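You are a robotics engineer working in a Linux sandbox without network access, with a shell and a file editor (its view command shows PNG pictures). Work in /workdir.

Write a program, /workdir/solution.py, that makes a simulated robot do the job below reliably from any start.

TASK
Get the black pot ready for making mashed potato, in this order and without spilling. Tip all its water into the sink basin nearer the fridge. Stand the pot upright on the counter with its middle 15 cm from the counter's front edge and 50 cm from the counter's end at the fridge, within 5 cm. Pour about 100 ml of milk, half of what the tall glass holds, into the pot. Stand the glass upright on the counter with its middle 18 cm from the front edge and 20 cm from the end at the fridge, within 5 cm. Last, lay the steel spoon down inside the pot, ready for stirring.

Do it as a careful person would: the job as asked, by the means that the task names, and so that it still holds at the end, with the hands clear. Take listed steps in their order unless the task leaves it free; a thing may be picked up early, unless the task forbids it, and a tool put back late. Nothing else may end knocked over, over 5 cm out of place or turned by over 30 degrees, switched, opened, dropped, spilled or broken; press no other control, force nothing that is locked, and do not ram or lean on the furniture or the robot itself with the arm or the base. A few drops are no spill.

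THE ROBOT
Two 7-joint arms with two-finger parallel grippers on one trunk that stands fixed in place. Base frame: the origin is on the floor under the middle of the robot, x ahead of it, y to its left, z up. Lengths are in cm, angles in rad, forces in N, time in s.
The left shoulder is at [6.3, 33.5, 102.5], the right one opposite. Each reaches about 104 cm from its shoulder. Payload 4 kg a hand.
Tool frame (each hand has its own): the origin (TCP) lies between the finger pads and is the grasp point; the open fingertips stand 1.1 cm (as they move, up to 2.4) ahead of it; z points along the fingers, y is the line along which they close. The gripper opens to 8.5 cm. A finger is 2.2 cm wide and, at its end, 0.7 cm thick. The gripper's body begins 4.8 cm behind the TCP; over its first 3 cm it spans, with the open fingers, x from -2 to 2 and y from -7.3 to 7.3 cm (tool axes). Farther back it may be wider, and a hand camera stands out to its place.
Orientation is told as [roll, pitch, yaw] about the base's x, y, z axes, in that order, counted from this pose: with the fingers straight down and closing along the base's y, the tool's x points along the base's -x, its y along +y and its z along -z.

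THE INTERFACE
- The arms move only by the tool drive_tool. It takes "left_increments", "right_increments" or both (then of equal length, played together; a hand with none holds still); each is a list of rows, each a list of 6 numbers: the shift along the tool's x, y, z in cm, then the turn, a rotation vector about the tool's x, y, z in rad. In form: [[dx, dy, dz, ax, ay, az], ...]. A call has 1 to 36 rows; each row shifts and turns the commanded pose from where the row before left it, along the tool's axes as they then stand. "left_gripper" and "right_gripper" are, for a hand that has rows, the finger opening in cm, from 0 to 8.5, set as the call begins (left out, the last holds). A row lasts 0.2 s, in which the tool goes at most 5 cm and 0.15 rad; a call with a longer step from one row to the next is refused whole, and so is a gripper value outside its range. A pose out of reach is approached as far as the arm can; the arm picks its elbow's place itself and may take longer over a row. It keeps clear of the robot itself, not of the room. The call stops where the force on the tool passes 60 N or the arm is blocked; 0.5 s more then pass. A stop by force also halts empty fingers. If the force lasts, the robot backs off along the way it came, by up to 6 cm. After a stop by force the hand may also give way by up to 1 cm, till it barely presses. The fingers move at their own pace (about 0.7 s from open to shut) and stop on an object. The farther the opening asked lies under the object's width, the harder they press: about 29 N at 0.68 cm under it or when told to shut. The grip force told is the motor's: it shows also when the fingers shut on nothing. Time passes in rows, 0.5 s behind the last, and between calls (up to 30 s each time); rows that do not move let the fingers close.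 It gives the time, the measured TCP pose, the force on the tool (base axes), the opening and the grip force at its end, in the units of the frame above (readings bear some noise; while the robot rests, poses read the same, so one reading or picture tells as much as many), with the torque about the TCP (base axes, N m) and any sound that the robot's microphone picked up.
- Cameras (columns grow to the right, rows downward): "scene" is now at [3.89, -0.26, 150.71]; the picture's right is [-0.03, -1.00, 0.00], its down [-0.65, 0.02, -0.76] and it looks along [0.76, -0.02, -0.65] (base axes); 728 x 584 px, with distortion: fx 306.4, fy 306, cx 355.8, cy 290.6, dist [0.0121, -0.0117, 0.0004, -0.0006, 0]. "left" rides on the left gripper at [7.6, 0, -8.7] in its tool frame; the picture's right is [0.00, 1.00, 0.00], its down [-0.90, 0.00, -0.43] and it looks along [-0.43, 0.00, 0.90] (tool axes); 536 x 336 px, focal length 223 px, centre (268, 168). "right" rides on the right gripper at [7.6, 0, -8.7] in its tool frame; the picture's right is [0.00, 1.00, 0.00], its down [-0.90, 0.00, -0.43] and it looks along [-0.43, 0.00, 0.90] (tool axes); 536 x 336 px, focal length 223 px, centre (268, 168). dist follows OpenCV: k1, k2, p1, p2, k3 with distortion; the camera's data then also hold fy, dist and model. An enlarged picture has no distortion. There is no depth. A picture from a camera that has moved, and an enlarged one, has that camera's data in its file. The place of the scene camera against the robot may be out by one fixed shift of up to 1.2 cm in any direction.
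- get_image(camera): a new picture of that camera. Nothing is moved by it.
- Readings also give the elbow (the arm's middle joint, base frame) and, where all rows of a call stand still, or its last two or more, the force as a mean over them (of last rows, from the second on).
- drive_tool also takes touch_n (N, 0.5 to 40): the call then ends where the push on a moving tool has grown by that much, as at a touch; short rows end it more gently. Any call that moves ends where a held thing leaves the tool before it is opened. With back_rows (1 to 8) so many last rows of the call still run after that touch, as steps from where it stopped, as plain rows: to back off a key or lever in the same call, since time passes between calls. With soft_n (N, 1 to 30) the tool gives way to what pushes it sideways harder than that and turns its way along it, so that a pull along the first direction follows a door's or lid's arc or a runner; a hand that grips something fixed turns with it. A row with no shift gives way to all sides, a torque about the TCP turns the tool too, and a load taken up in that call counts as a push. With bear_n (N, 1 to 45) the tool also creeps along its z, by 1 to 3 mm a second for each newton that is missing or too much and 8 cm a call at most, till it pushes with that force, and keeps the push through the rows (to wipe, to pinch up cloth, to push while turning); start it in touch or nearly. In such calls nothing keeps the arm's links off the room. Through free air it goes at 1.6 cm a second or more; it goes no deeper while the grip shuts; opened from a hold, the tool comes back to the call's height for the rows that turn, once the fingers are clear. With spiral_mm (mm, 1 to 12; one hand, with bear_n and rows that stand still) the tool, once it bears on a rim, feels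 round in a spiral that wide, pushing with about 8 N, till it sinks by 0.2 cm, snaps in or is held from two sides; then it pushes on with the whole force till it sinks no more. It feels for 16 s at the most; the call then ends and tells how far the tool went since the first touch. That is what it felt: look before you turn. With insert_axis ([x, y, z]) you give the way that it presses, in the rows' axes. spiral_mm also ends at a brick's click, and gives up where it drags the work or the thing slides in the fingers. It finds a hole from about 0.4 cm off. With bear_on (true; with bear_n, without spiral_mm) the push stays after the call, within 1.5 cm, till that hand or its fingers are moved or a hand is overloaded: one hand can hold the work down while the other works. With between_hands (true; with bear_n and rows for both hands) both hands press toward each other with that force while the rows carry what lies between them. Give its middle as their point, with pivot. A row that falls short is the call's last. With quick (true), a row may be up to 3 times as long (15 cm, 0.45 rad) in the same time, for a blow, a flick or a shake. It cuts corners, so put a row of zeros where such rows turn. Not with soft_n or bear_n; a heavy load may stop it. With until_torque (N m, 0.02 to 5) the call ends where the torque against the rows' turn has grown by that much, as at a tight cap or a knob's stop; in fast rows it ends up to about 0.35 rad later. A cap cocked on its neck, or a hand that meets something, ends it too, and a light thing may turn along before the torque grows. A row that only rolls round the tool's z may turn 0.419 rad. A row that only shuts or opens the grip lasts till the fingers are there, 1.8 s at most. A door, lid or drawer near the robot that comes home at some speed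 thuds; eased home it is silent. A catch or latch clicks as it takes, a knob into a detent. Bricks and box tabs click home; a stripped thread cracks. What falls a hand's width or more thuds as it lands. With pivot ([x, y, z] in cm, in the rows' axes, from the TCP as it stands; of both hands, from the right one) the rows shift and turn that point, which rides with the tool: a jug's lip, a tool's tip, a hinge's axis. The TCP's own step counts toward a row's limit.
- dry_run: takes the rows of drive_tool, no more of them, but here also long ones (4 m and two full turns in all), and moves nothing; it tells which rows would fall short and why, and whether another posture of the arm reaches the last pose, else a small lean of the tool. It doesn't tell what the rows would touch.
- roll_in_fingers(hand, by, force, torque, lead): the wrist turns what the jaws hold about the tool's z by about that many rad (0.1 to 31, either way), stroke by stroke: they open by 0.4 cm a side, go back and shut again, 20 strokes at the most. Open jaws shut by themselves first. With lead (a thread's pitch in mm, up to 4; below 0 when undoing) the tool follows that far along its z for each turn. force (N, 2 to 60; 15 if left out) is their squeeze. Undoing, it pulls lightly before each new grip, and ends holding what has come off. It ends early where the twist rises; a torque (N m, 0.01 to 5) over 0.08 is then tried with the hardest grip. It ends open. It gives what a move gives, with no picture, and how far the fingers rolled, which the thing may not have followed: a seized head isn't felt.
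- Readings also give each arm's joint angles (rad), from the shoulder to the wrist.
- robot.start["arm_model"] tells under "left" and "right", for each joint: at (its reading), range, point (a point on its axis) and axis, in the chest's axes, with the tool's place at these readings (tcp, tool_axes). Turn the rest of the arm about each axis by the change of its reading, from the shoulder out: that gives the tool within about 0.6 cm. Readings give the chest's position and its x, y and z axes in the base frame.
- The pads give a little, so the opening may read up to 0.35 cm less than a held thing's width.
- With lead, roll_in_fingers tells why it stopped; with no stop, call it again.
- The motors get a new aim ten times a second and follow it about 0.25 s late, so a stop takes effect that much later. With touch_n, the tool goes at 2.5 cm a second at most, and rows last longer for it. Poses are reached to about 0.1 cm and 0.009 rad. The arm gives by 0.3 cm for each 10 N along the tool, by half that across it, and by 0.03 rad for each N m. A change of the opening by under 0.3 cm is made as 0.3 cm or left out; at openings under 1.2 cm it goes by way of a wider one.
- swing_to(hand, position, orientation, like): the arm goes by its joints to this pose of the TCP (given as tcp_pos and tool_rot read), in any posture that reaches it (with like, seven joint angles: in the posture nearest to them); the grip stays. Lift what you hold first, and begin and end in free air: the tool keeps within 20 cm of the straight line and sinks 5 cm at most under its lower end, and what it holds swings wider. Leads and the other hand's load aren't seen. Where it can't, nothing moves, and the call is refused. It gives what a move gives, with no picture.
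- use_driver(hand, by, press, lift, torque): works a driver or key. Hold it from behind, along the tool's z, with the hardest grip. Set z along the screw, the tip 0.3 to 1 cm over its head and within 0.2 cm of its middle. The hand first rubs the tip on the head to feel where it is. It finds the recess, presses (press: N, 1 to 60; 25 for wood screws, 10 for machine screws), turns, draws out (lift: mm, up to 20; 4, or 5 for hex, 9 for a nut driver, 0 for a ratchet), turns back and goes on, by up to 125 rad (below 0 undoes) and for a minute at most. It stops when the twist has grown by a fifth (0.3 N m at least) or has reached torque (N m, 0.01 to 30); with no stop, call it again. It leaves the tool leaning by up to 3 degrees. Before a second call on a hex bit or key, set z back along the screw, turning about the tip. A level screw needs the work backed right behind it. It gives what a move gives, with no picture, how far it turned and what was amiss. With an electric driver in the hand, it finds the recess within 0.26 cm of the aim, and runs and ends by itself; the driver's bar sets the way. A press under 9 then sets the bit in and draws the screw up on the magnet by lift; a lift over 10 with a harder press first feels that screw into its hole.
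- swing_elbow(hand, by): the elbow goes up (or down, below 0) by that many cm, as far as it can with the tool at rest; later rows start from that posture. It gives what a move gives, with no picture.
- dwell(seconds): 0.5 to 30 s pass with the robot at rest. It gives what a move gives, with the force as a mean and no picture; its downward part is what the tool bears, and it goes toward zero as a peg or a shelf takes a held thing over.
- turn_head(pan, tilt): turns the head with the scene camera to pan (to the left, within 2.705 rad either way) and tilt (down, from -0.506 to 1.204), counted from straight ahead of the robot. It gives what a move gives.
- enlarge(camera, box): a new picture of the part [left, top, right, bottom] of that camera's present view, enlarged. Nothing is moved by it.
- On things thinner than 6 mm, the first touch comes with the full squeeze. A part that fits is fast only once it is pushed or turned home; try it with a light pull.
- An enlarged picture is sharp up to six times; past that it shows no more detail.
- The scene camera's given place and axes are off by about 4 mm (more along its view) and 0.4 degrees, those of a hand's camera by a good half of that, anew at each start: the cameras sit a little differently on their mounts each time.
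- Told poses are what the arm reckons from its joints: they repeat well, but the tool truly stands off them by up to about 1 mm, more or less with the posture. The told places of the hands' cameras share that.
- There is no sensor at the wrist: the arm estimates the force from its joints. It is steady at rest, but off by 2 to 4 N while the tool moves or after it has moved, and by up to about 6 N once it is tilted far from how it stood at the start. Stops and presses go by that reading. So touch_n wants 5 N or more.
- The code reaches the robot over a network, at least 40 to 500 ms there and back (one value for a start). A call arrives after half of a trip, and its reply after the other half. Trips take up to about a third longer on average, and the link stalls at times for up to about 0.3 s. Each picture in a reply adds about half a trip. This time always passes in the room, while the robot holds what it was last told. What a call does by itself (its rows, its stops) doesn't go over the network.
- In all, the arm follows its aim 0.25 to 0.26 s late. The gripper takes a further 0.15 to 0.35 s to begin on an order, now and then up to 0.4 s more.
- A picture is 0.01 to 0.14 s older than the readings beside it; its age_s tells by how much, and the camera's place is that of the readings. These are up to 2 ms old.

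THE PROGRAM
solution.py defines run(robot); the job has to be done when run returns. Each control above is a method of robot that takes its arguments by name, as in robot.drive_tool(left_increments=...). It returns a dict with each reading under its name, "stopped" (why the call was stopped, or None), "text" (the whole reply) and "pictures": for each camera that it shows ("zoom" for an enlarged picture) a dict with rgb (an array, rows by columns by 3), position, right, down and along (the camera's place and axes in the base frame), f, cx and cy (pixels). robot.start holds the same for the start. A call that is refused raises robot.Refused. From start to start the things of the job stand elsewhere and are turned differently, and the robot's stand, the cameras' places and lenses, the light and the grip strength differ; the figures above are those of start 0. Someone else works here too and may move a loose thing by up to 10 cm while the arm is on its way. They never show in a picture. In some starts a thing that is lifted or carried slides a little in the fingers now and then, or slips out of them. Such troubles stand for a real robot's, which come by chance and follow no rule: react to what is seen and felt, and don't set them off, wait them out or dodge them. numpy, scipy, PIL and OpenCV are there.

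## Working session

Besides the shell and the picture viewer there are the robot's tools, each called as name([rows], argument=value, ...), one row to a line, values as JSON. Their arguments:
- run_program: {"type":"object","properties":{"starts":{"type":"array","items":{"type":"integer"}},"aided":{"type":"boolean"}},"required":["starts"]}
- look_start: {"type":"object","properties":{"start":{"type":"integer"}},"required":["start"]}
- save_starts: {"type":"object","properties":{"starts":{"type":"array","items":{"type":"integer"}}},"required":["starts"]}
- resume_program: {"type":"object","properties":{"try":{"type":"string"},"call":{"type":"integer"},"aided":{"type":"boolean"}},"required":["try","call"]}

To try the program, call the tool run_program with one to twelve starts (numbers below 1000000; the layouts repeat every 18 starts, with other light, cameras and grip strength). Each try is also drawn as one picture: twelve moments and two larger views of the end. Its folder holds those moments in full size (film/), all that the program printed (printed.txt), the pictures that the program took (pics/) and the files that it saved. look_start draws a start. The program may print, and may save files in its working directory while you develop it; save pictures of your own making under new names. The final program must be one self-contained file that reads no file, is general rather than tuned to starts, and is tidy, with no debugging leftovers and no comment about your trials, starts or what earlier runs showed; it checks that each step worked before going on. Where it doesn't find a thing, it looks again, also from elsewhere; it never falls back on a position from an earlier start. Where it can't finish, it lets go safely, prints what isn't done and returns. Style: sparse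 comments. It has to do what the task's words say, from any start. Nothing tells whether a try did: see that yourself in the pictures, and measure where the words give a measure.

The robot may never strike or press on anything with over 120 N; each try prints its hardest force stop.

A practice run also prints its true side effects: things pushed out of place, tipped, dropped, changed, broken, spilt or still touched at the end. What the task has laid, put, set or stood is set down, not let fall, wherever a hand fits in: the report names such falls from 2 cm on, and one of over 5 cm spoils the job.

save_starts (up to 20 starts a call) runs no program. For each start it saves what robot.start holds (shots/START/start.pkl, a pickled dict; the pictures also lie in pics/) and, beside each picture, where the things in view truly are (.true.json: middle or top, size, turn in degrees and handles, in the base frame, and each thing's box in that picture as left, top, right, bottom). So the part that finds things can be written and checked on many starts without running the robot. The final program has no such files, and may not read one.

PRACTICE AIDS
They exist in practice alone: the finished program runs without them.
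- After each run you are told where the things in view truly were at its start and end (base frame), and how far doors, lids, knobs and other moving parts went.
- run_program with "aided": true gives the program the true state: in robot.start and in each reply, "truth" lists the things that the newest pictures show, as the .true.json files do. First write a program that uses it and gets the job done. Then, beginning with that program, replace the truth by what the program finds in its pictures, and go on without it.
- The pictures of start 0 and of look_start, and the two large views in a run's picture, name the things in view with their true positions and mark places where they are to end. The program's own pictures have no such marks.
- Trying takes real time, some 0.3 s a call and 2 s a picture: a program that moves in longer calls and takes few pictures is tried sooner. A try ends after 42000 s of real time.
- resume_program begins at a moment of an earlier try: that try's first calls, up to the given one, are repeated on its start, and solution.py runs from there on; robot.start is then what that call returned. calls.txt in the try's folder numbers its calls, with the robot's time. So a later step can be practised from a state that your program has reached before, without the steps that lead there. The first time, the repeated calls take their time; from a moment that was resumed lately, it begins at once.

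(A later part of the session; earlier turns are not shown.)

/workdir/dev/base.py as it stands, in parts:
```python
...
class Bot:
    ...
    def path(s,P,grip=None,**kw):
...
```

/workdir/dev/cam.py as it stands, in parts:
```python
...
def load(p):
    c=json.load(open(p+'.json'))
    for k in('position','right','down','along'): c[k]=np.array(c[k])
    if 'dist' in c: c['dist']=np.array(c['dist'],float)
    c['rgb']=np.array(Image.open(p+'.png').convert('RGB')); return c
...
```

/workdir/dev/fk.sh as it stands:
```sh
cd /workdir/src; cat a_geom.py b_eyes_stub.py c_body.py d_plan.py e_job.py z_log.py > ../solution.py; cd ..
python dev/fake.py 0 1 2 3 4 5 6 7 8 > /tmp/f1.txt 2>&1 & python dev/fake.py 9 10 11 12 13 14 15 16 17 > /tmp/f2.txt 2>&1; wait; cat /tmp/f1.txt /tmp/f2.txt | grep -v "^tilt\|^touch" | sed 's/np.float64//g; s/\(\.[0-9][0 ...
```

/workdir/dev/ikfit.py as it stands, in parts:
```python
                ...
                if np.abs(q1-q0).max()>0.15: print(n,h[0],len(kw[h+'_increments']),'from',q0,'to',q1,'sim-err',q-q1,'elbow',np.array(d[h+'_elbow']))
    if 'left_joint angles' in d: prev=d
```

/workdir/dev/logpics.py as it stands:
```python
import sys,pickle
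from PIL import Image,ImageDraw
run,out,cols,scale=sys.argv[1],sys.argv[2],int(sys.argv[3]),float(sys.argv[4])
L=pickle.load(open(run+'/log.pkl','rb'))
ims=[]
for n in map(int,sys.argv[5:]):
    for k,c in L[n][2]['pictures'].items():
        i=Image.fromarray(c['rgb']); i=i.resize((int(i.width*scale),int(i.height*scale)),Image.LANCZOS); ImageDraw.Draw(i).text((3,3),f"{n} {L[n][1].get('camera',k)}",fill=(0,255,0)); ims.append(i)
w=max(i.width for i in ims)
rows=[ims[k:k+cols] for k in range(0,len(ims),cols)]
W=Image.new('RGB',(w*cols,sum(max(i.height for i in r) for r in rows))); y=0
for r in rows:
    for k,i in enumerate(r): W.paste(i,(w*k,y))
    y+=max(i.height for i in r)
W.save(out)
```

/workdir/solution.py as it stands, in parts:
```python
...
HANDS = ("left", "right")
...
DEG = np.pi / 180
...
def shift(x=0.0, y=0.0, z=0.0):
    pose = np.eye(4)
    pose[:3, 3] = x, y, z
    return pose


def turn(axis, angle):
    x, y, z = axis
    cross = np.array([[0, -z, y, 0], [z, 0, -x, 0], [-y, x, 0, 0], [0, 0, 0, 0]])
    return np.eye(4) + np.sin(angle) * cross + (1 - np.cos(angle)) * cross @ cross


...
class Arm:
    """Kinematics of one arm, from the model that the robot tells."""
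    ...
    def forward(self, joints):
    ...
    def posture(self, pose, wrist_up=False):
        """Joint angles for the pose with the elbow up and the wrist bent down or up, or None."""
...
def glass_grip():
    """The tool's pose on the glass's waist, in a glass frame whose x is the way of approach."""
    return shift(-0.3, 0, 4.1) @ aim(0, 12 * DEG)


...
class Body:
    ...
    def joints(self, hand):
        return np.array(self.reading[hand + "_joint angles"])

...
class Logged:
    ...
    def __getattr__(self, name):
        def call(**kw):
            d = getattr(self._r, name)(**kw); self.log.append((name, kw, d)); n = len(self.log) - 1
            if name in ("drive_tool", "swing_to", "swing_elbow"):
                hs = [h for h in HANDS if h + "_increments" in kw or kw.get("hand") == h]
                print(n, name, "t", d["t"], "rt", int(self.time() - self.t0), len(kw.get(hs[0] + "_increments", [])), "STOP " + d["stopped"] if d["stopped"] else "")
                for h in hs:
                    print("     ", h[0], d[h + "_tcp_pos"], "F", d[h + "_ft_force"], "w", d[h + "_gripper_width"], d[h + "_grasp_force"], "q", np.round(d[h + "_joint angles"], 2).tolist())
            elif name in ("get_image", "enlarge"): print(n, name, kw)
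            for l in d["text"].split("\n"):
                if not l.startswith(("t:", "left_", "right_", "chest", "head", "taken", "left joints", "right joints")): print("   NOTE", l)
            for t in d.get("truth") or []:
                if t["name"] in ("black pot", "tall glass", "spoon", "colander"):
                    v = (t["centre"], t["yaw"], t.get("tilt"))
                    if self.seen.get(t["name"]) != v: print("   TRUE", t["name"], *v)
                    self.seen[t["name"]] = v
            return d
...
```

View /workdir/runs/008_start6/film.png

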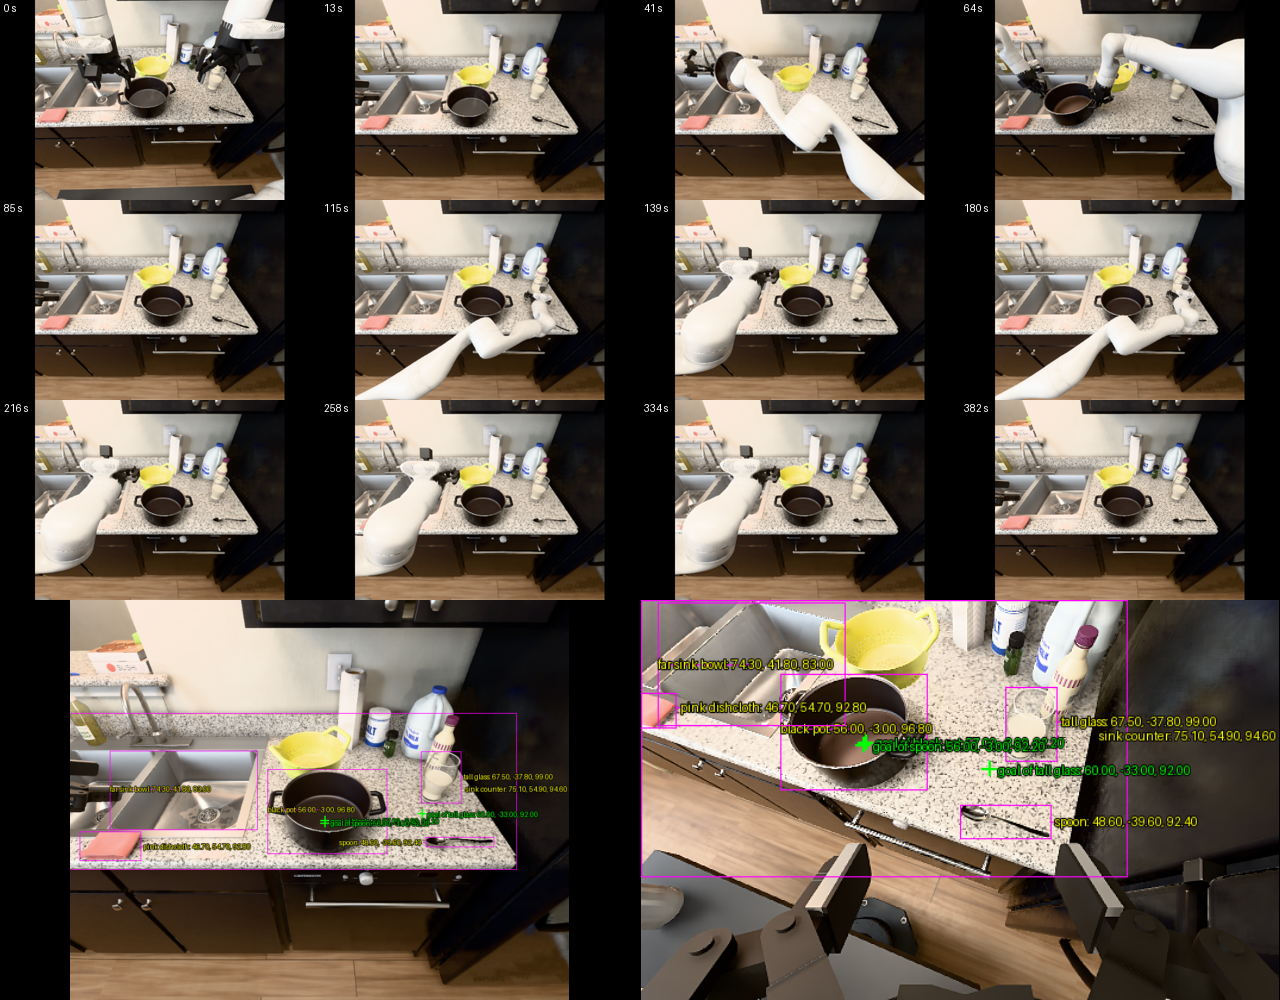

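```bash
cd /workdir && sed -n 130,185p runs/008_start6/printed.txt | grep -v "NOTE.*times\|enlarge" | cut -c1-190; echo; sed -n 48,140p runs/008_start11/printed.txt | grep -v "NOTE.*times\|enlarge" | cut -c1-190
```

```text
room for the hand at the glass 6.583904338687896
59 swing_to t 97.5 rt 1259 0 
      l [45.66, 13.38, 126.07] F [-3.9, 2.1, 4.3] w 8.53 0.2 q [1.06, -0.18, -0.05, 2.16, -1.55, -1.07, 1.2]
60 drive_tool t 102.4 rt 1268 16 
      l [60.72, -34.99, 109.7] F [-2.0, 4.0, 4.1] w 8.53 0.0 q [1.14, 0.98, -0.07, 0.91, -1.52, -0.88, 1.33]
64 drive_tool t 105.9 rt 1276 6 
      l [60.64, -35.02, 100.68] F [-2.0, 1.7, 2.7] w 8.53 0.2 q [1.16, 1.09, -0.02, 0.98, -1.4, -0.88, 1.09]
65 drive_tool t 107.5 rt 1278 4 
      l [60.68, -35.08, 95.78] F [-0.3, 2.0, 6.1] w 8.53 0.0 q [1.17, 1.16, 0.02, 0.99, -1.37, -0.87, 0.99]
   TRUE spoon [47.4, -39.2, 92.9] 72.0 15
69 drive_tool t 110.0 rt 1285 1 
      l [60.67, -35.07, 95.73] F [0.0, 1.8, 6.3] w 8.53 0.1 q [1.17, 1.16, 0.02, 0.99, -1.38, -0.87, 1.0]
70 drive_tool t 114.7 rt 1292 15 
      l [67.4, -37.08, 95.72] F [-1.2, 3.9, 3.5] w 8.53 0.1 q [1.08, 1.3, -0.02, 0.66, -1.46, -0.8, 1.23]
   TRUE spoon [46.5, -39.0, 92.4] 64.0 17
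71 drive_tool t 116.9 rt 1297 5 
      l [67.41, -37.04, 95.68] F [-1.2, 4.1, 4.0] w 6.55 32.1 q [1.08, 1.3, -0.02, 0.66, -1.46, -0.8, 1.23]
   TRUE tall glass [67.7, -37.2, 99.0] 73.0 0
72 drive_tool t 120.6 rt 1304 14 STOP stopped in row 14 (left hand): the arm was blocked; the commanded pose is now the measured one
      l [67.49, -37.02, 96.07] F [-3.0, 5.2, -1.1] w 6.53 30.8 q [1.05, 1.3, -0.16, 0.55, -1.58, -0.84, 1.57]
   NOTE stops so far: 1
   NOTE stopped in row 14 (left hand): the arm was blocked; the commanded pose is now the measured one
   TRUE tall glass [68.0, -37.5, 99.3] 73.0 8
Trouble while trying to pour the milk into the pot: stopped in row 14 (left hand): the arm was blocked; the commanded pose is now the measured one
73 drive_tool t 122.5 rt 1307 1 
      l [67.39, -37.01, 96.06] F [-3.5, 4.1, -1.3] w 6.53 31.0 q [1.05, 1.3, -0.16, 0.55, -1.58, -0.84, 1.58]
   NOTE stops so far: 1
   TRUE tall glass [67.9, -37.6, 99.3] 73.0 8
74 drive_tool t 124.2 rt 1311 4 
      l [67.34, -36.92, 95.71] F [-2.3, 4.2, -1.3] w 6.53 31.8 q [1.07, 1.29, -0.06, 0.67, -1.44, -0.81, 1.25]
   NOTE stops so far: 1
   TRUE tall glass [67.6, -37.1, 99.0] 73.0 1
75 drive_tool t 127.9 rt 1318 16 STOP stopped in row 15 (left hand): the force on the tool changed by as much as was asked; the commanded pose now lies on the row's line, as far along as the
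      l [67.35, -37.05, 95.66] F [-2.2, 3.4, 3.0] w 6.53 30.4 q [1.07, 1.3, -0.06, 0.67, -1.43, -0.81, 1.23]
   NOTE stops so far: 1
   NOTE stopped in row 15 (left hand): the force on the tool changed by as much as was asked; the commanded pose now lies on the row's line, as far along as the tool got
   TRUE tall glass [67.6, -37.2, 99.0] 73.0 0
76 drive_tool t 131.1 rt 1323 5 
      l [67.36, -37.07, 95.45] F [-1.5, 3.8, 3.7] w 8.53 0.0 q [1.07, 1.3, -0.06, 0.67, -1.42, -0.81, 1.22]

24 get_image {'camera': 'right'}
25 get_image {'camera': 'left'}
26 drive_tool t 21.6 rt 63 1 
      l [45.84, 20.3, 103.64] F [-0.7, 0.2, 0.9] w 3.0 0.0 q [0.0, 0.18, -0.09, 1.74, -0.33, 1.11, -0.25]
      r [55.42, -11.27, 103.61] F [0.5, -0.5, 1.4] w 3.0 0.0 q [0.19, 0.57, -0.06, 1.16, -0.3, 1.43, 0.1]
27 drive_tool t 24.0 rt 66 8 
      l [46.17, 19.23, 100.29] F [0.9, 1.7, 0.3] w 3.0 0.1 q [0.02, 0.23, -0.1, 1.81, -0.34, 1.0, -0.24]
      r [55.02, -10.18, 100.2] F [-0.1, 0.2, 2.1] w 3.0 0.2 q [0.21, 0.59, -0.06, 1.24, -0.3, 1.33, 0.11]
28 drive_tool t 26.3 rt 71 5 
      l [46.22, 19.06, 100.4] F [1.9, -1.7, 0.5] w 1.49 23.1 q [0.02, 0.22, -0.1, 1.8, -0.34, 1.0, -0.26]
      r [55.07, -10.04, 100.33] F [-1.2, 3.0, 1.3] w 1.49 22.6 q [0.21, 0.59, -0.06, 1.24, -0.3, 1.34, 0.1]
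29 drive_tool t 28.5 rt 75 7 
      l [46.13, 19.11, 103.47] F [0.7, -1.6, -7.3] w 1.49 22.8 q [0.03, 0.2, -0.1, 1.74, -0.32, 1.09, -0.3]
      r [55.02, -10.01, 103.34] F [-1.4, 2.7, -3.7] w 1.49 22.8 q [0.22, 0.57, -0.06, 1.17, -0.3, 1.42, 0.07]
   TRUE black pot [50.5, 4.6, 99.8] -163.0 0
30 drive_tool t 30.2 rt 78 13 STOP stopped in row 5 (left hand): the held thing left the tool; the commanded pose is now the measured one
      l [47.82, 25.09, 103.89] F [0.1, 0.5, -0.2] w 0.0 18.7 q [-0.1, 0.25, -0.06, 1.65, -0.33, 1.22, -0.01]
      r [52.83, -5.31, 103.85] F [0.9, -1.7, -3.4] w 1.43 23.0 q [0.32, 0.52, -0.05, 1.24, -0.3, 1.33, -0.13]
   NOTE stopped in row 5 (left hand): the held thing left the tool; the commanded pose is now the measured one
   TRUE black pot [50.1, 9.1, 98.2] -169.0 8
Trouble while trying to tip the water into the sink: stopped in row 5 (left hand): the held thing left the tool; the commanded pose is now the measured one
31 drive_tool t 32.2 rt 83 6 
      l [45.64, 26.25, 110.73] F [-0.1, 0.9, -0.7] w 0.0 18.4 q [-0.13, 0.17, -0.05, 1.53, -0.32, 1.42, -0.04]
   TRUE black pot [50.0, 9.1, 98.1] -169.0 8
32 drive_tool t 34.4 rt 87 7 
      r [55.26, -10.45, 100.92] F [2.4, -1.9, -2.2] w 1.49 22.8 q [0.21, 0.59, -0.07, 1.21, -0.3, 1.36, 0.09]
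   TRUE black pot [50.8, 4.1, 97.0] -163.0 1
33 drive_tool t 35.3 rt 88 1 
      r [55.23, -10.28, 101.44] F [2.6, -0.3, -3.7] w 1.49 22.8 q [0.21, 0.58, -0.07, 1.21, -0.29, 1.37, 0.08]
   TRUE black pot [50.8, 4.2, 97.2] -163.0 2
34 drive_tool t 38.1 rt 95 17 STOP stopped in row 10 (right hand): the force on the tool changed by as much as was asked; the commanded pose now lies on the row's line, as far along as the t
      r [55.23, -10.39, 100.51] F [1.5, -2.7, -0.1] w 1.49 22.7 q [0.21, 0.59, -0.07, 1.22, -0.3, 1.35, 0.09]
   NOTE stopped in row 10 (right hand): the force on the tool changed by as much as was asked; the commanded pose now lies on the row's line, as far along as the tool got
   TRUE black pot [50.7, 4.2, 96.8] -163.0 0
35 drive_tool t 40.3 rt 97 5 
      r [55.13, -10.27, 100.51] F [1.0, 0.6, 1.3] w 3.0 0.1 q [0.21, 0.59, -0.07, 1.23, -0.29, 1.35, 0.1]
36 drive_tool t 42.2 rt 99 6 
      r [53.49, -11.29, 107.37] F [-0.5, -1.0, 0.1] w 3.0 0.1 q [0.2, 0.52, -0.07, 1.14, -0.29, 1.51, 0.06]
37 drive_tool t 46.2 rt 105 16 
      l [33.93, 31.6, 125.73] F [-0.8, 1.0, -2.3] w 8.48 0.1 q [-0.24, -0.42, 0.44, 1.89, -0.78, 1.44, 1.39]
      r [30.18, -37.01, 132.98] F [-0.3, -0.8, 1.0] w 8.53 0.0 q [-0.28, -0.52, 0.36, 1.6, -0.52, 1.51, 0.88]
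room for the hands at the pot 4.276044809290655
42 drive_tool t 52.2 rt 125 18 
      l [43.92, 19.91, 107.11] F [0.4, 1.0, 0.8] w 3.05 0.0 q [-0.06, 0.12, -0.18, 1.71, -0.3, 1.2, -0.32]
      r [53.57, -11.64, 107.13] F [0.4, 0.8, 1.7] w 3.05 0.0 q [0.19, 0.52, -0.08, 1.14, -0.29, 1.51, 0.07]
44 get_image {'camera': 'right'}
45 get_image {'camera': 'left'}
46 drive_tool t 55.0 rt 135 4 
      l [45.98, 19.96, 103.6] F [0.3, 1.7, 0.0] w 3.05 0.1 q [-0.05, 0.19, -0.18, 1.74, -0.3, 1.1, -0.29]
      r [55.64, -11.62, 103.62] F [0.1, 0.0, 2.5] w 3.05 0.1 q [0.18, 0.58, -0.08, 1.14, -0.29, 1.45, 0.1]
48 get_image {'camera': 'right'}
49 get_image {'camera': 'left'}
50 drive_tool t 57.2 rt 144 1 
      l [45.97, 19.97, 103.65] F [0.5, 1.6, 0.0] w 3.05 0.0 q [-0.05, 0.19, -0.18, 1.74, -0.3, 1.1, -0.29]
      r [55.61, -11.6, 103.65] F [0.0, 0.2, 2.6] w 3.05 0.1 q [0.18, 0.58, -0.08, 1.14, -0.29, 1.45, 0.1]
51 drive_tool t 59.5 rt 146 8 
      l [46.26, 18.89, 100.25] F [1.9, 0.9, 0.2] w 3.05 0.1 q [-0.03, 0.23, -0.18, 1.8, -0.3, 0.99, -0.29]
      r [55.26, -10.53, 100.3] F [-0.5, -1.1, 2.6] w 3.05 0.1 q [0.2, 0.6, -0.08, 1.23, -0.29, 1.35, 0.1]
52 drive_tool t 62.3 rt 153 5 
      l [46.3, 18.79, 100.35] F [2.7, -1.6, 1.3] w 1.49 22.8 q [-0.03, 0.23, -0.18, 1.8, -0.31, 0.99, -0.3]
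      r [55.15, -10.3, 100.4] F [-0.9, 2.3, 2.9] w 1.49 22.6 q [0.2, 0.6, -0.08, 1.22, -0.29, 1.35, 0.09]
   TRUE black pot [50.7, 4.3, 96.8] -163.0 0
53 drive_tool t 64.7 rt 156 7 STOP stopped in row 7 (left hand): the held thing left the tool; the commanded pose is now the measured one
      l [46.26, 18.9, 103.58] F [0.3, 0.8, -1.5] w 0.0 18.4 q [-0.03, 0.2, -0.18, 1.73, -0.3, 1.09, -0.32]
      r [55.3, -10.48, 103.38] F [-1.3, -1.5, -3.2] w 1.43 22.6 q [0.2, 0.58, -0.08, 1.15, -0.28, 1.44, 0.08]
   NOTE stopped in row 7 (left hand): the held thing left the tool; the commanded pose is now the measured one
   TRUE black pot [50.8, 3.5, 98.0] -162.0 7
Trouble while trying to tip the water into the sink: stopped in row 7 (left hand): the held thing left the tool; the commanded pose is now the measured one
54 drive_tool t 66.6 rt 161 6 
      l [43.88, 19.98, 110.49] F [-0.1, 1.3, -0.9] w 0.0 18.6 q [-0.05, 0.1, -0.17, 1.62, -0.3, 1.3, -0.35]
   TRUE black pot [50.8, 3.6, 98.0] -162.0 7
55 drive_tool t 68.2 rt 164 4 
      r [55.25, -10.49, 100.98] F [1.1, -2.7, -1.4] w 1.43 22.6 q [0.2, 0.6, -0.08, 1.21, -0.29, 1.37, 0.09]
   TRUE black pot [50.6, 3.9, 97.0] -162.0 1
56 drive_tool t 69.1 rt 166 1 
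      r [55.19, -10.32, 101.47] F [-0.4, 0.8, -4.3] w 1.43 22.8 q [0.2, 0.59, -0.08, 1.2, -0.28, 1.38, 0.09]
   TRUE black pot [50.5, 4.0, 97.2] -162.0 2
57 drive_tool t 72.5 rt 171 17 STOP stopped in row 13 (right hand): the force on the tool changed by as much as was asked; the commanded pose now lies on the row's line, as far along as the 
      r [55.34, -10.7, 100.47] F [-1.2, -3.7, -0.1] w 1.43 22.4 q [0.19, 0.6, -0.08, 1.22, -0.29, 1.35, 0.1]
   NOTE stopped in row 13 (right hand): the force on the tool changed by as much as was asked; the commanded pose now lies on the row's line, as far along as the tool got
   TRUE black pot [50.6, 3.8, 96.8] -162.0 0
```

```bash
cd /workdir && sed -n 240,300p runs/008_start17/printed.txt | grep -v "NOTE.*times" | cut -c1-190
```

```text
107 enlarge {'camera': 'left', 'box': [204, 28, 460, 189]}
108 enlarge {'camera': 'scene', 'box': [534, 297, 689, 422]}
109 enlarge {'camera': 'right', 'box': [258, 157, 422, 259]}
room for the hand at the spoon 3.708472135481982
110 drive_tool t 195.7 rt 1415 15 
      r [41.48, -48.28, 111.29] F [-3.8, 4.5, 0.1] w 2.64 0.1 q [-0.28, 0.19, -0.08, 1.46, 0.25, 1.54, -0.19]
111 enlarge {'camera': 'scene', 'box': [534, 297, 689, 422]}
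112 enlarge {'camera': 'right', 'box': [51, 0, 388, 211]}
113 drive_tool t 198.7 rt 1421 6 
      r [45.37, -48.25, 102.28] F [-3.5, 2.4, 1.2] w 2.64 0.1 q [-0.26, 0.32, -0.08, 1.58, 0.27, 1.3, -0.28]
114 drive_tool t 200.2 rt 1424 3 
      r [45.37, -48.24, 98.25] F [-3.0, 0.8, 1.7] w 2.64 0.0 q [-0.25, 0.36, -0.07, 1.66, 0.28, 1.18, -0.31]
   TRUE spoon [47.6, -48.1, 92.4] 159.0 16
115 enlarge {'camera': 'scene', 'box': [534, 297, 689, 422]}
   TRUE spoon [52.8, -43.9, 92.4] 161.0 17
116 get_image {'camera': 'right'}
Trouble while trying to lay the spoon in the pot: the spoon is not where it was seen before
117 drive_tool t 203.1 rt 1432 5 
      r [45.36, -48.26, 98.27] F [-2.8, 0.7, 2.0] w 2.64 0.1 q [-0.25, 0.36, -0.07, 1.66, 0.28, 1.18, -0.31]
118 drive_tool t 206.5 rt 1438 13 
      r [41.41, -48.26, 115.3] F [-2.7, 2.2, -1.9] w 2.64 0.1 q [-0.26, 0.18, -0.05, 1.34, 0.25, 1.66, -0.16]
119 drive_tool t 210.4 rt 1445 15 
      r [29.98, -37.09, 132.71] F [-2.2, -0.9, 0.0] w 8.49 0.1 q [-0.35, -0.52, 0.36, 1.61, -0.56, 1.53, 0.93]
120 enlarge {'camera': 'scene', 'box': [248, 220, 496, 418]}
121 enlarge {'camera': 'left', 'box': [204, 28, 460, 189]}
122 enlarge {'camera': 'scene', 'box': [496, 277, 640, 393]}
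123 enlarge {'camera': 'right', 'box': [248, 130, 400, 225]}
room for the hand at the spoon 2.696838866613873
124 drive_tool t 215.7 rt 1459 11 
      r [46.91, -43.73, 110.75] F [-2.8, -1.2, 1.5] w 2.6 0.1 q [-0.43, 0.02, 0.03, 1.72, -0.31, 1.09, 0.19]
125 enlarge {'camera': 'scene', 'box': [496, 277, 640, 393]}
126 enlarge {'camera': 'right', 'box': [143, 42, 436, 226]}
127 drive_tool t 218.8 rt 1465 6 
      r [50.94, -43.71, 101.75] F [-3.2, -0.5, -0.5] w 2.6 0.0 q [-0.4, 0.18, 0.01, 1.85, -0.37, 0.81, 0.25]
128 drive_tool t 220.2 rt 1468 3 
      r [50.86, -43.75, 97.75] F [-2.2, -2.1, 1.1] w 2.6 0.1 q [-0.42, 0.23, -0.01, 1.94, -0.42, 0.69, 0.32]
129 enlarge {'camera': 'scene', 'box': [496, 277, 640, 393]}
130 get_image {'camera': 'right'}
131 drive_tool t 222.7 rt 1474 3 
      r [50.93, -43.82, 94.73] F [-3.8, -0.3, 1.7] w 2.6 0.0 q [-0.44, 0.28, -0.03, 1.99, -0.46, 0.59, 0.39]
132 drive_tool t 224.8 rt 1478 13 STOP stopped in row 6 (right hand): the force on the tool changed by as much as was asked; the commanded pose now lies on the row's line, as far along as th
      r [50.91, -43.81, 94.48] F [-2.3, 0.0, 1.6] w 2.6 0.1 q [-0.44, 0.28, -0.03, 1.99, -0.47, 0.58, 0.39]
   NOTE stopped in row 6 (right hand): the force on the tool changed by as much as was asked; the commanded pose now lies on the row's line, as far along as the tool got
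133 drive_tool t 225.8 rt 1480 1 
      r [50.91, -43.82, 94.68] F [-2.0, 0.1, 0.0] w 2.6 0.1 q [-0.44, 0.28, -0.03, 1.99, -0.46, 0.59, 0.39]
Trouble while trying to lay the spoon in the pot: a hand met something on its way to the spoon
134 drive_tool t 227.7 rt 1483 5 
      r [50.91, -43.82, 94.66] F [-1.9, 0.1, 0.1] w 2.6 0.1 q [-0.44, 0.28, -0.03, 1.99, -0.46, 0.59, 0.39]
```

View /workdir/runs/008_start17/film.png

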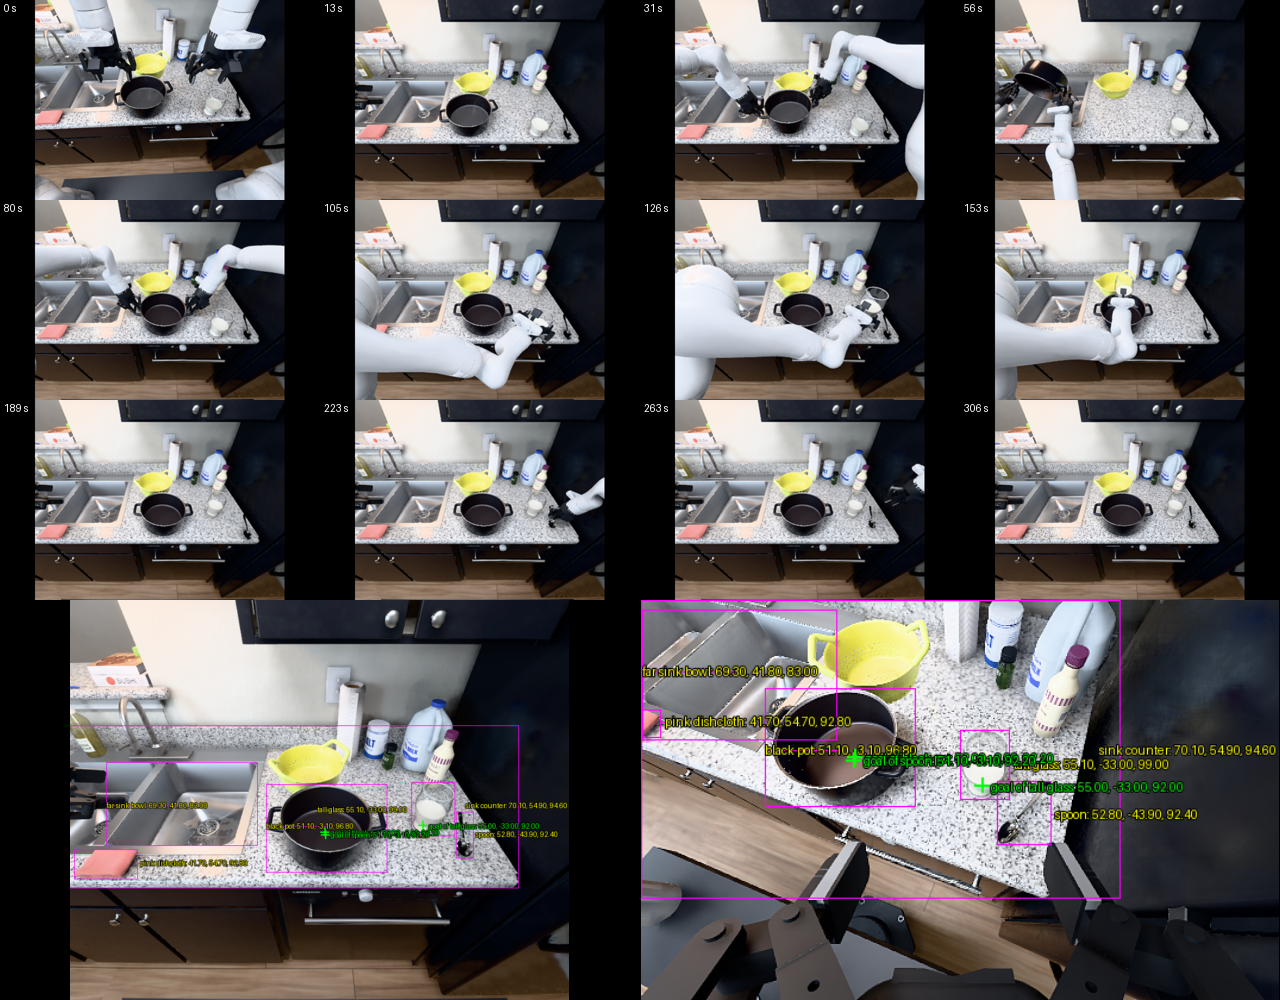

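```bash
cd /workdir && cat > /tmp/a.py <<'E'
import pickle,numpy as np
np.set_printoptions(precision=2,suppress=True)
for s in range(7,18):
    L=pickle.load(open(f'runs/008_start{s}/log.pkl','rb'))
    for n,(name,kw,d) in enumerate(L):
        if name=='drive_tool' and kw.get('touch_n')==6 and 'right_increments' in kw and 'left_increments' not in kw:
            print(s,n,L[n-1][2]['right_tcp_pos'],d['right_tcp_pos'],np.degrees(d['right_tool_rot']),d['right_ft_force'],d['right_gripper_width'],(d['stopped'] or '')[:18], L[n+2][2]['right_gripper_width'])
E
python /tmp/a.py; python dev/logpics.py runs/008_start17 /tmp/m.png 2 1 125 126 129 130
```

```text
7 118 [54.21, -44.54, 95.13] [54.27, -44.61, 94.11] [  -7.39    0.   -162.32] [-1.8, 1.8, 1.4] 2.55 stopped in row 11  0.68
7 133 [45.28, -3.58, 96.13] [45.3, -3.57, 94.7] [  -7.28    0.11 -159.11] [0.0, 1.8, 2.8] 0.68 stopped in row 13  2.6
8 118 [44.2, -43.3, 95.04] [44.19, -43.31, 94.04] [   0.     10.08 -176.01] [-0.6, 0.0, 1.5] 2.56 stopped in row 10  0.67
8 133 [46.52, -3.01, 95.63] [46.5, -3.04, 94.71] [  0.    10.31 177.1 ] [-0.7, -1.7, 0.4] 0.67 stopped in row 10  2.6
9 118 [55.61, -46.88, 94.87] [55.69, -46.82, 93.92] [  0.    -0.23 176.81] [-0.9, -0.9, 1.7] 2.64 stopped in row 10  0.68
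9 133 [50.0, -2.88, 95.96] [50.09, -2.87, 94.51] [  -0.23    0.   -179.91] [-1.5, -0.1, 2.5] 0.68 stopped in row 13  2.6
10 118 [59.39, -47.5, 95.0] [59.41, -47.49, 94.06] [  -0.11   -9.91 -167.13] [-0.1, -0.2, 1.6] 2.64 stopped in row 11  0.67
10 133 [56.84, -4.39, 95.72] [56.81, -4.35, 95.12] [  0.    -9.8  110.87] [0.1, 2.5, 1.8] 0.64 stopped in row 8 ( 2.61
11 165 [58.06, -47.65, 95.44] [58.1, -47.62, 93.99] [  0.4   10.31 144.61] [-1.5, 2.0, 6.6] 2.65  0.68
11 180 [51.49, -3.39, 94.72] [51.46, -3.35, 94.52] [  0.69  10.31 142.38] [0.5, -0.6, 1.3] 0.65 stopped in row 6 ( 2.59
12 118 [45.51, -41.66, 94.94] [45.53, -41.72, 93.81] [ 0.17  0.11 93.22] [0.1, 2.7, 1.5] 2.59 stopped in row 9 ( 0.68
12 133 [50.64, -1.95, 95.74] [50.65, -1.96, 94.44] [ 0.11  0.11 94.08] [0.0, 2.1, 1.1] 0.68 stopped in row 12  2.59
13 118 [39.53, -46.92, 95.24] [39.55, -46.86, 94.07] [  7.22  -0.11 145.7 ] [-0.1, -0.7, 0.5] 2.59 stopped in row 12  0.68
13 133 [45.42, -2.51, 95.66] [45.46, -2.44, 94.64] [  6.99  -0.11 146.62] [-0.6, -1.2, 0.4] 0.68 stopped in row 10  2.59
14 119 [66.9, -33.95, 95.38] [66.83, -34.01, 94.32] [  7.68  20.   -91.33] [0.6, -0.5, 2.4] 2.65 stopped in row 12  0.68
14 134 [50.84, -1.26, 96.01] [50.84, -1.25, 94.94] [  7.62  19.88 -84.4 ] [-0.3, -0.6, 1.0] 0.68 stopped in row 11  2.59
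15 118 [50.89, -40.32, 95.11] [50.82, -40.32, 94.23] [ -7.1    9.91 171.72] [-1.5, -1.0, 0.9] 2.59 stopped in row 9 ( 0.73
15 133 [46.55, 1.48, 96.1] [46.5, 1.51, 94.83] [ -7.22   9.91 172.52] [-1.1, -0.8, 0.1] 0.73 stopped in row 13  2.59
16 118 [53.81, -49.76, 95.28] [53.8, -49.75, 94.17] [  14.09   -0.29 -172.98] [0.0, 0.2, 3.1] 2.6 stopped in row 11  0.68
16 133 [51.3, -2.22, 95.97] [51.27, -2.17, 94.84] [  13.92   -0.11 -149.03] [-0.3, 0.0, 2.7] 0.68 stopped in row 12  2.6
17 132 [50.93, -43.82, 94.73] [50.91, -43.81, 94.48] [-15.01  19.19 156.07] [-2.3, 0.0, 1.6] 2.6 stopped in row 6 ( 2.6
17 149 [50.77, -43.82, 94.81] [50.81, -43.81, 94.46] [-14.9   19.42 156.02] [-1.3, -1.3, 2.4] 2.57 stopped in row 6 ( 2.57
17 166 [50.74, -43.79, 94.81] [50.67, -43.8, 94.47] [-14.9   19.42 156.19] [-3.1, 0.3, 2.7] 2.57 stopped in row 6 ( 2.57
17 183 [50.62, -43.85, 94.81] [50.61, -43.86, 94.46] [-15.01  19.31 155.9 ] [-2.4, 0.5, 1.2] 2.57 stopped in row 6 ( 2.6
```

View /tmp/m.png

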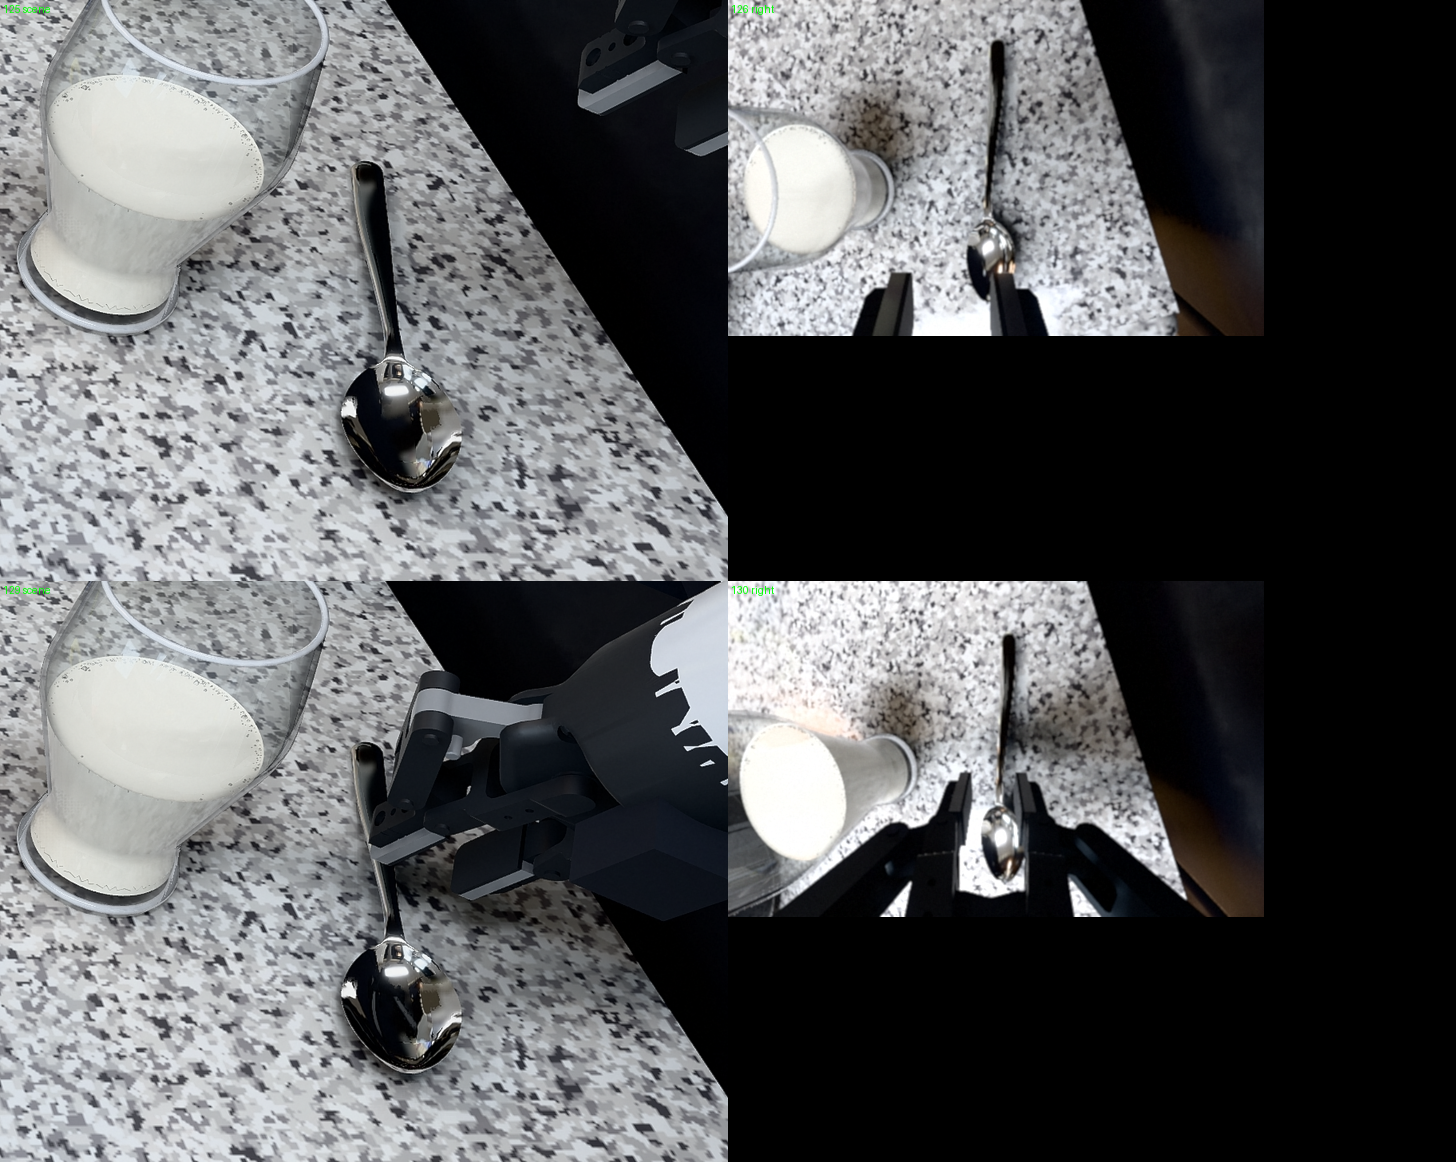

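```bash
cd /workdir && cat > /tmp/a.py <<'E'
import pickle,numpy as np,sys
sys.path.insert(0,'.')
from solution import *
np.set_printoptions(precision=2,suppress=True)
L=pickle.load(open(f'runs/008_start17/log.pkl','rb'))
for n in (0,125): print([t for t in L[n][2]['truth'] if t['name']=='spoon'][0])
def torque(arm,q,load):
    tool,P,A=arm.forward(q); s,e,w=P[1],P[3],P[5]; t=tool[:3,3]
    ms=[(1.16,s+.24*(e-s)),(1.16,s+.78*(e-s)),(.93,e+.24*(w-e)),(.68,e+.86*(w-e)),(.68,w+.15*(t-w)),(.5,w+.44*(t-w)),(1.0,w+.72*(t-w)),(load,t)]
    return np.linalg.norm(sum(m*(p-s)[:2] for m,p in ms))*.0981
for s in range(6,18):
    L=pickle.load(open(f'runs/008_start{s}/log.pkl','rb'))
    out=[]
    for h in HANDS:
        arm=Arm(L[0][2],h); T=[]
        for n,(name,kw,d) in enumerate(L):
            if name=='drive_tool':
                w=d[h+'_gripper_width']; f=d[h+'_grasp_force']
                T.append((round(torque(arm,np.array(d[h+'_joint angles']),0 if f<5 else .5 if w>1.1 else .05),1),n,w))
        out.append(sorted(T)[-2:])
    print(s,str(out).replace('np.float64',''))
L=pickle.load(open(f'runs/008_start6/log.pkl','rb')); arm=Arm(L[0][2],'left')
for n in (70,71,72,98,99,125,126,152,153): print(n,L[n][2]['left_elbow'],L[n][2]['left_joint angles'],L[n][2]['left_ft_force'],L[n][2]['left_moment'],L[n][2]['left_tcp_pos'])
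for hd in range(-60,1,10):
    q=arm.posture(shift(67.7,-37.1,91.5)@turn(Z,hd*DEG)@glass_grip(),True); print(hd,q,None if q is None else torque(arm,q,.5))
E
python /tmp/a.py
```

```text
{'name': 'spoon', 'centre': [46.1, -49.2, 92.4], 'size': [18.9, 3.9, 1.8], 'yaw': 158.0, 'tilt': 0, 'foot_top_z': [91.5, 93.3], 'handles': [[48.5, -50.2, 92.3]]}
{'name': 'spoon', 'centre': [52.8, -43.9, 92.4], 'size': [18.9, 3.9, 1.8], 'yaw': 161.0, 'tilt': 17, 'foot_top_z': [90.9, 93.9], 'handles': [[55.3, -44.7, 92.4]]}
6 [[((35.4), 180, 6.53), ((35.4), 181, 6.53)], [((30.8), 35, 1.48), ((31.9), 33, 1.48)]]
7 [[((29.1), 98, 6.47), ((29.2), 99, 6.47)], [((28.8), 33, 1.48), ((28.8), 35, 1.48)]]
8 [[((29.1), 98, 6.36), ((29.2), 99, 6.36)], [((28.8), 33, 1.47), ((28.8), 35, 1.47)]]
9 [[((34.1), 72, 6.43), ((34.4), 71, 6.43)], [((29.7), 35, 1.48), ((30.3), 33, 1.48)]]
10 [[((31.8), 98, 6.09), ((31.9), 99, 6.09)], [((30.8), 35, 1.48), ((31.9), 33, 1.48)]]
11 [[((30.4), 145, 5.97), ((30.5), 146, 5.91)], [((29.7), 82, 1.49), ((30.3), 80, 1.49)]]
12 [[((33.3), 72, 6.44), ((33.5), 71, 6.44)], [((29.7), 35, 1.48), ((30.3), 33, 1.48)]]
13 [[((32.7), 72, 6.41), ((32.9), 71, 6.41)], [((28.8), 33, 1.48), ((28.8), 35, 1.48)]]
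14 [[((29.6), 99, 6.51), ((29.8), 100, 6.48)], [((29.7), 36, 1.49), ((30.3), 34, 1.49)]]
15 [[((26.9), 98, 6.32), ((27.1), 99, 6.32)], [((30.7), 35, 1.43), ((30.9), 33, 1.49)]]
16 [[((34.3), 72, 6.48), ((34.4), 71, 6.48)], [((29.7), 35, 1.49), ((30.3), 33, 1.49)]]
17 [[((30.8), 98, 6.45), ((30.9), 99, 6.45)], [((29.7), 35, 1.49), ((30.3), 33, 1.49)]]
70 [25.59, -2.51, 113.91] [1.08, 1.297, -0.023, 0.66, -1.463, -0.796, 1.234] [-1.2, 3.9, 3.5] [-0.03, 0.34, -0.38] [67.4, -37.08, 95.72]
71 [25.59, -2.51, 113.91] [1.08, 1.295, -0.023, 0.661, -1.461, -0.796, 1.23] [-1.2, 4.1, 4.0] [0.06, 0.3, -0.59] [67.41, -37.04, 95.68]
72 [26.71, -1.89, 113.7] [1.049, 1.302, -0.157, 0.55, -1.581, -0.841, 1.571] [-3.0, 5.2, -1.1] [-0.34, 0.07, -0.51] [67.49, -37.02, 96.07]
98 [25.49, -2.5, 113.88] [1.082, 1.297, -0.024, 0.66, -1.461, -0.799, 1.234] [-2.1, 3.4, 2.9] [-0.25, 0.25, -0.45] [67.3, -37.09, 95.67]
99 [26.6, -1.91, 113.78] [1.051, 1.3, -0.161, 0.552, -1.581, -0.843, 1.571] [-4.3, 4.0, 1.2] [-0.09, 0.23, -0.35] [67.33, -37.09, 96.01]
125 [25.5, -2.59, 113.8] [1.084, 1.299, -0.021, 0.651, -1.477, -0.796, 1.243] [-3.8, 4.5, 3.1] [-0.3, 0.18, -0.38] [67.31, -37.2, 95.72]
126 [26.59, -2.01, 113.59] [1.052, 1.306, -0.154, 0.539, -1.59, -0.845, 1.581] [-1.6, 4.2, -1.8] [-0.16, 0.04, -0.32] [67.41, -37.09, 96.03]
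152 [25.41, -2.7, 113.41] [1.086, 1.309, -0.021, 0.635, -1.478, -0.799, 1.251] [-2.6, 2.5, 5.9] [-0.05, 0.52, -0.13] [67.32, -37.41, 95.67]
153 [26.48, -2.1, 113.2] [1.054, 1.316, -0.157, 0.52, -1.592, -0.85, 1.588] [-2.0, 3.0, -0.1] [-0.2, 0.11, -0.12] [67.42, -37.29, 96.0]
-60 [ 0.75  1.13 -0.    1.06  0.65 -0.49 -0.52] 33.635338226499925
-50 [ 0.83  1.11 -0.01  1.1   0.08 -0.44 -0.06] 33.431722593836014
-40 [ 0.92  1.13 -0.01  1.08 -0.5  -0.47  0.41] 33.54078806902716
-30 [ 1.    1.17  0.    0.97 -0.99 -0.56  0.8 ] 33.95379666348937
-20 [ 1.07  1.25  0.01  0.78 -1.37 -0.71  1.11] 34.65473447483206
-10 [ 1.12  1.41  0.01  0.4  -1.67 -0.91  1.43] 35.61539152233917
0 None None
```

```bash
cd /workdir && grep "get_image\|enlarge" runs/008_start9/printed.txt | awk '{printf "%s:%s ", $1, substr($4,2,1)}'; python dev/logpics.py runs/008_start9 /tmp/m.png 3 0.75 3 4 5 6 7 8 9 10 11 12 13
```

```text
3:l 4:r 5:s 6:s 7:s 8:s 9:l 10:s 11:r 12:s 13:r 14:s 15:r 16:s 17:l 19:s 20:r 21:l 23:s 24:r 25:l 31:l 32:r 37:l 38:r 41:l 42:r 43:s 44:r 51:s 52:l 53:s 54:r 55:s 56:l 57:s 58:r 61:s 62:r 63:l 66:s 67:r 68:l 73:l 74:r 75:s 76:s 77:r 78:l 80:l 81:r 82:s 84:l 85:r 86:s 90:l 91:r 92:s 95:l 96:r 97:s 104:s 105:r 106:s 107:l 108:s 109:r 111:s 112:r 115:s 116:r 122:l 123:r 124:s 125:s 126:r 127:l 129:l 130:r 131:s 137:l 138:r 139:s 141:s 142:l 143:s 144:r 
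```

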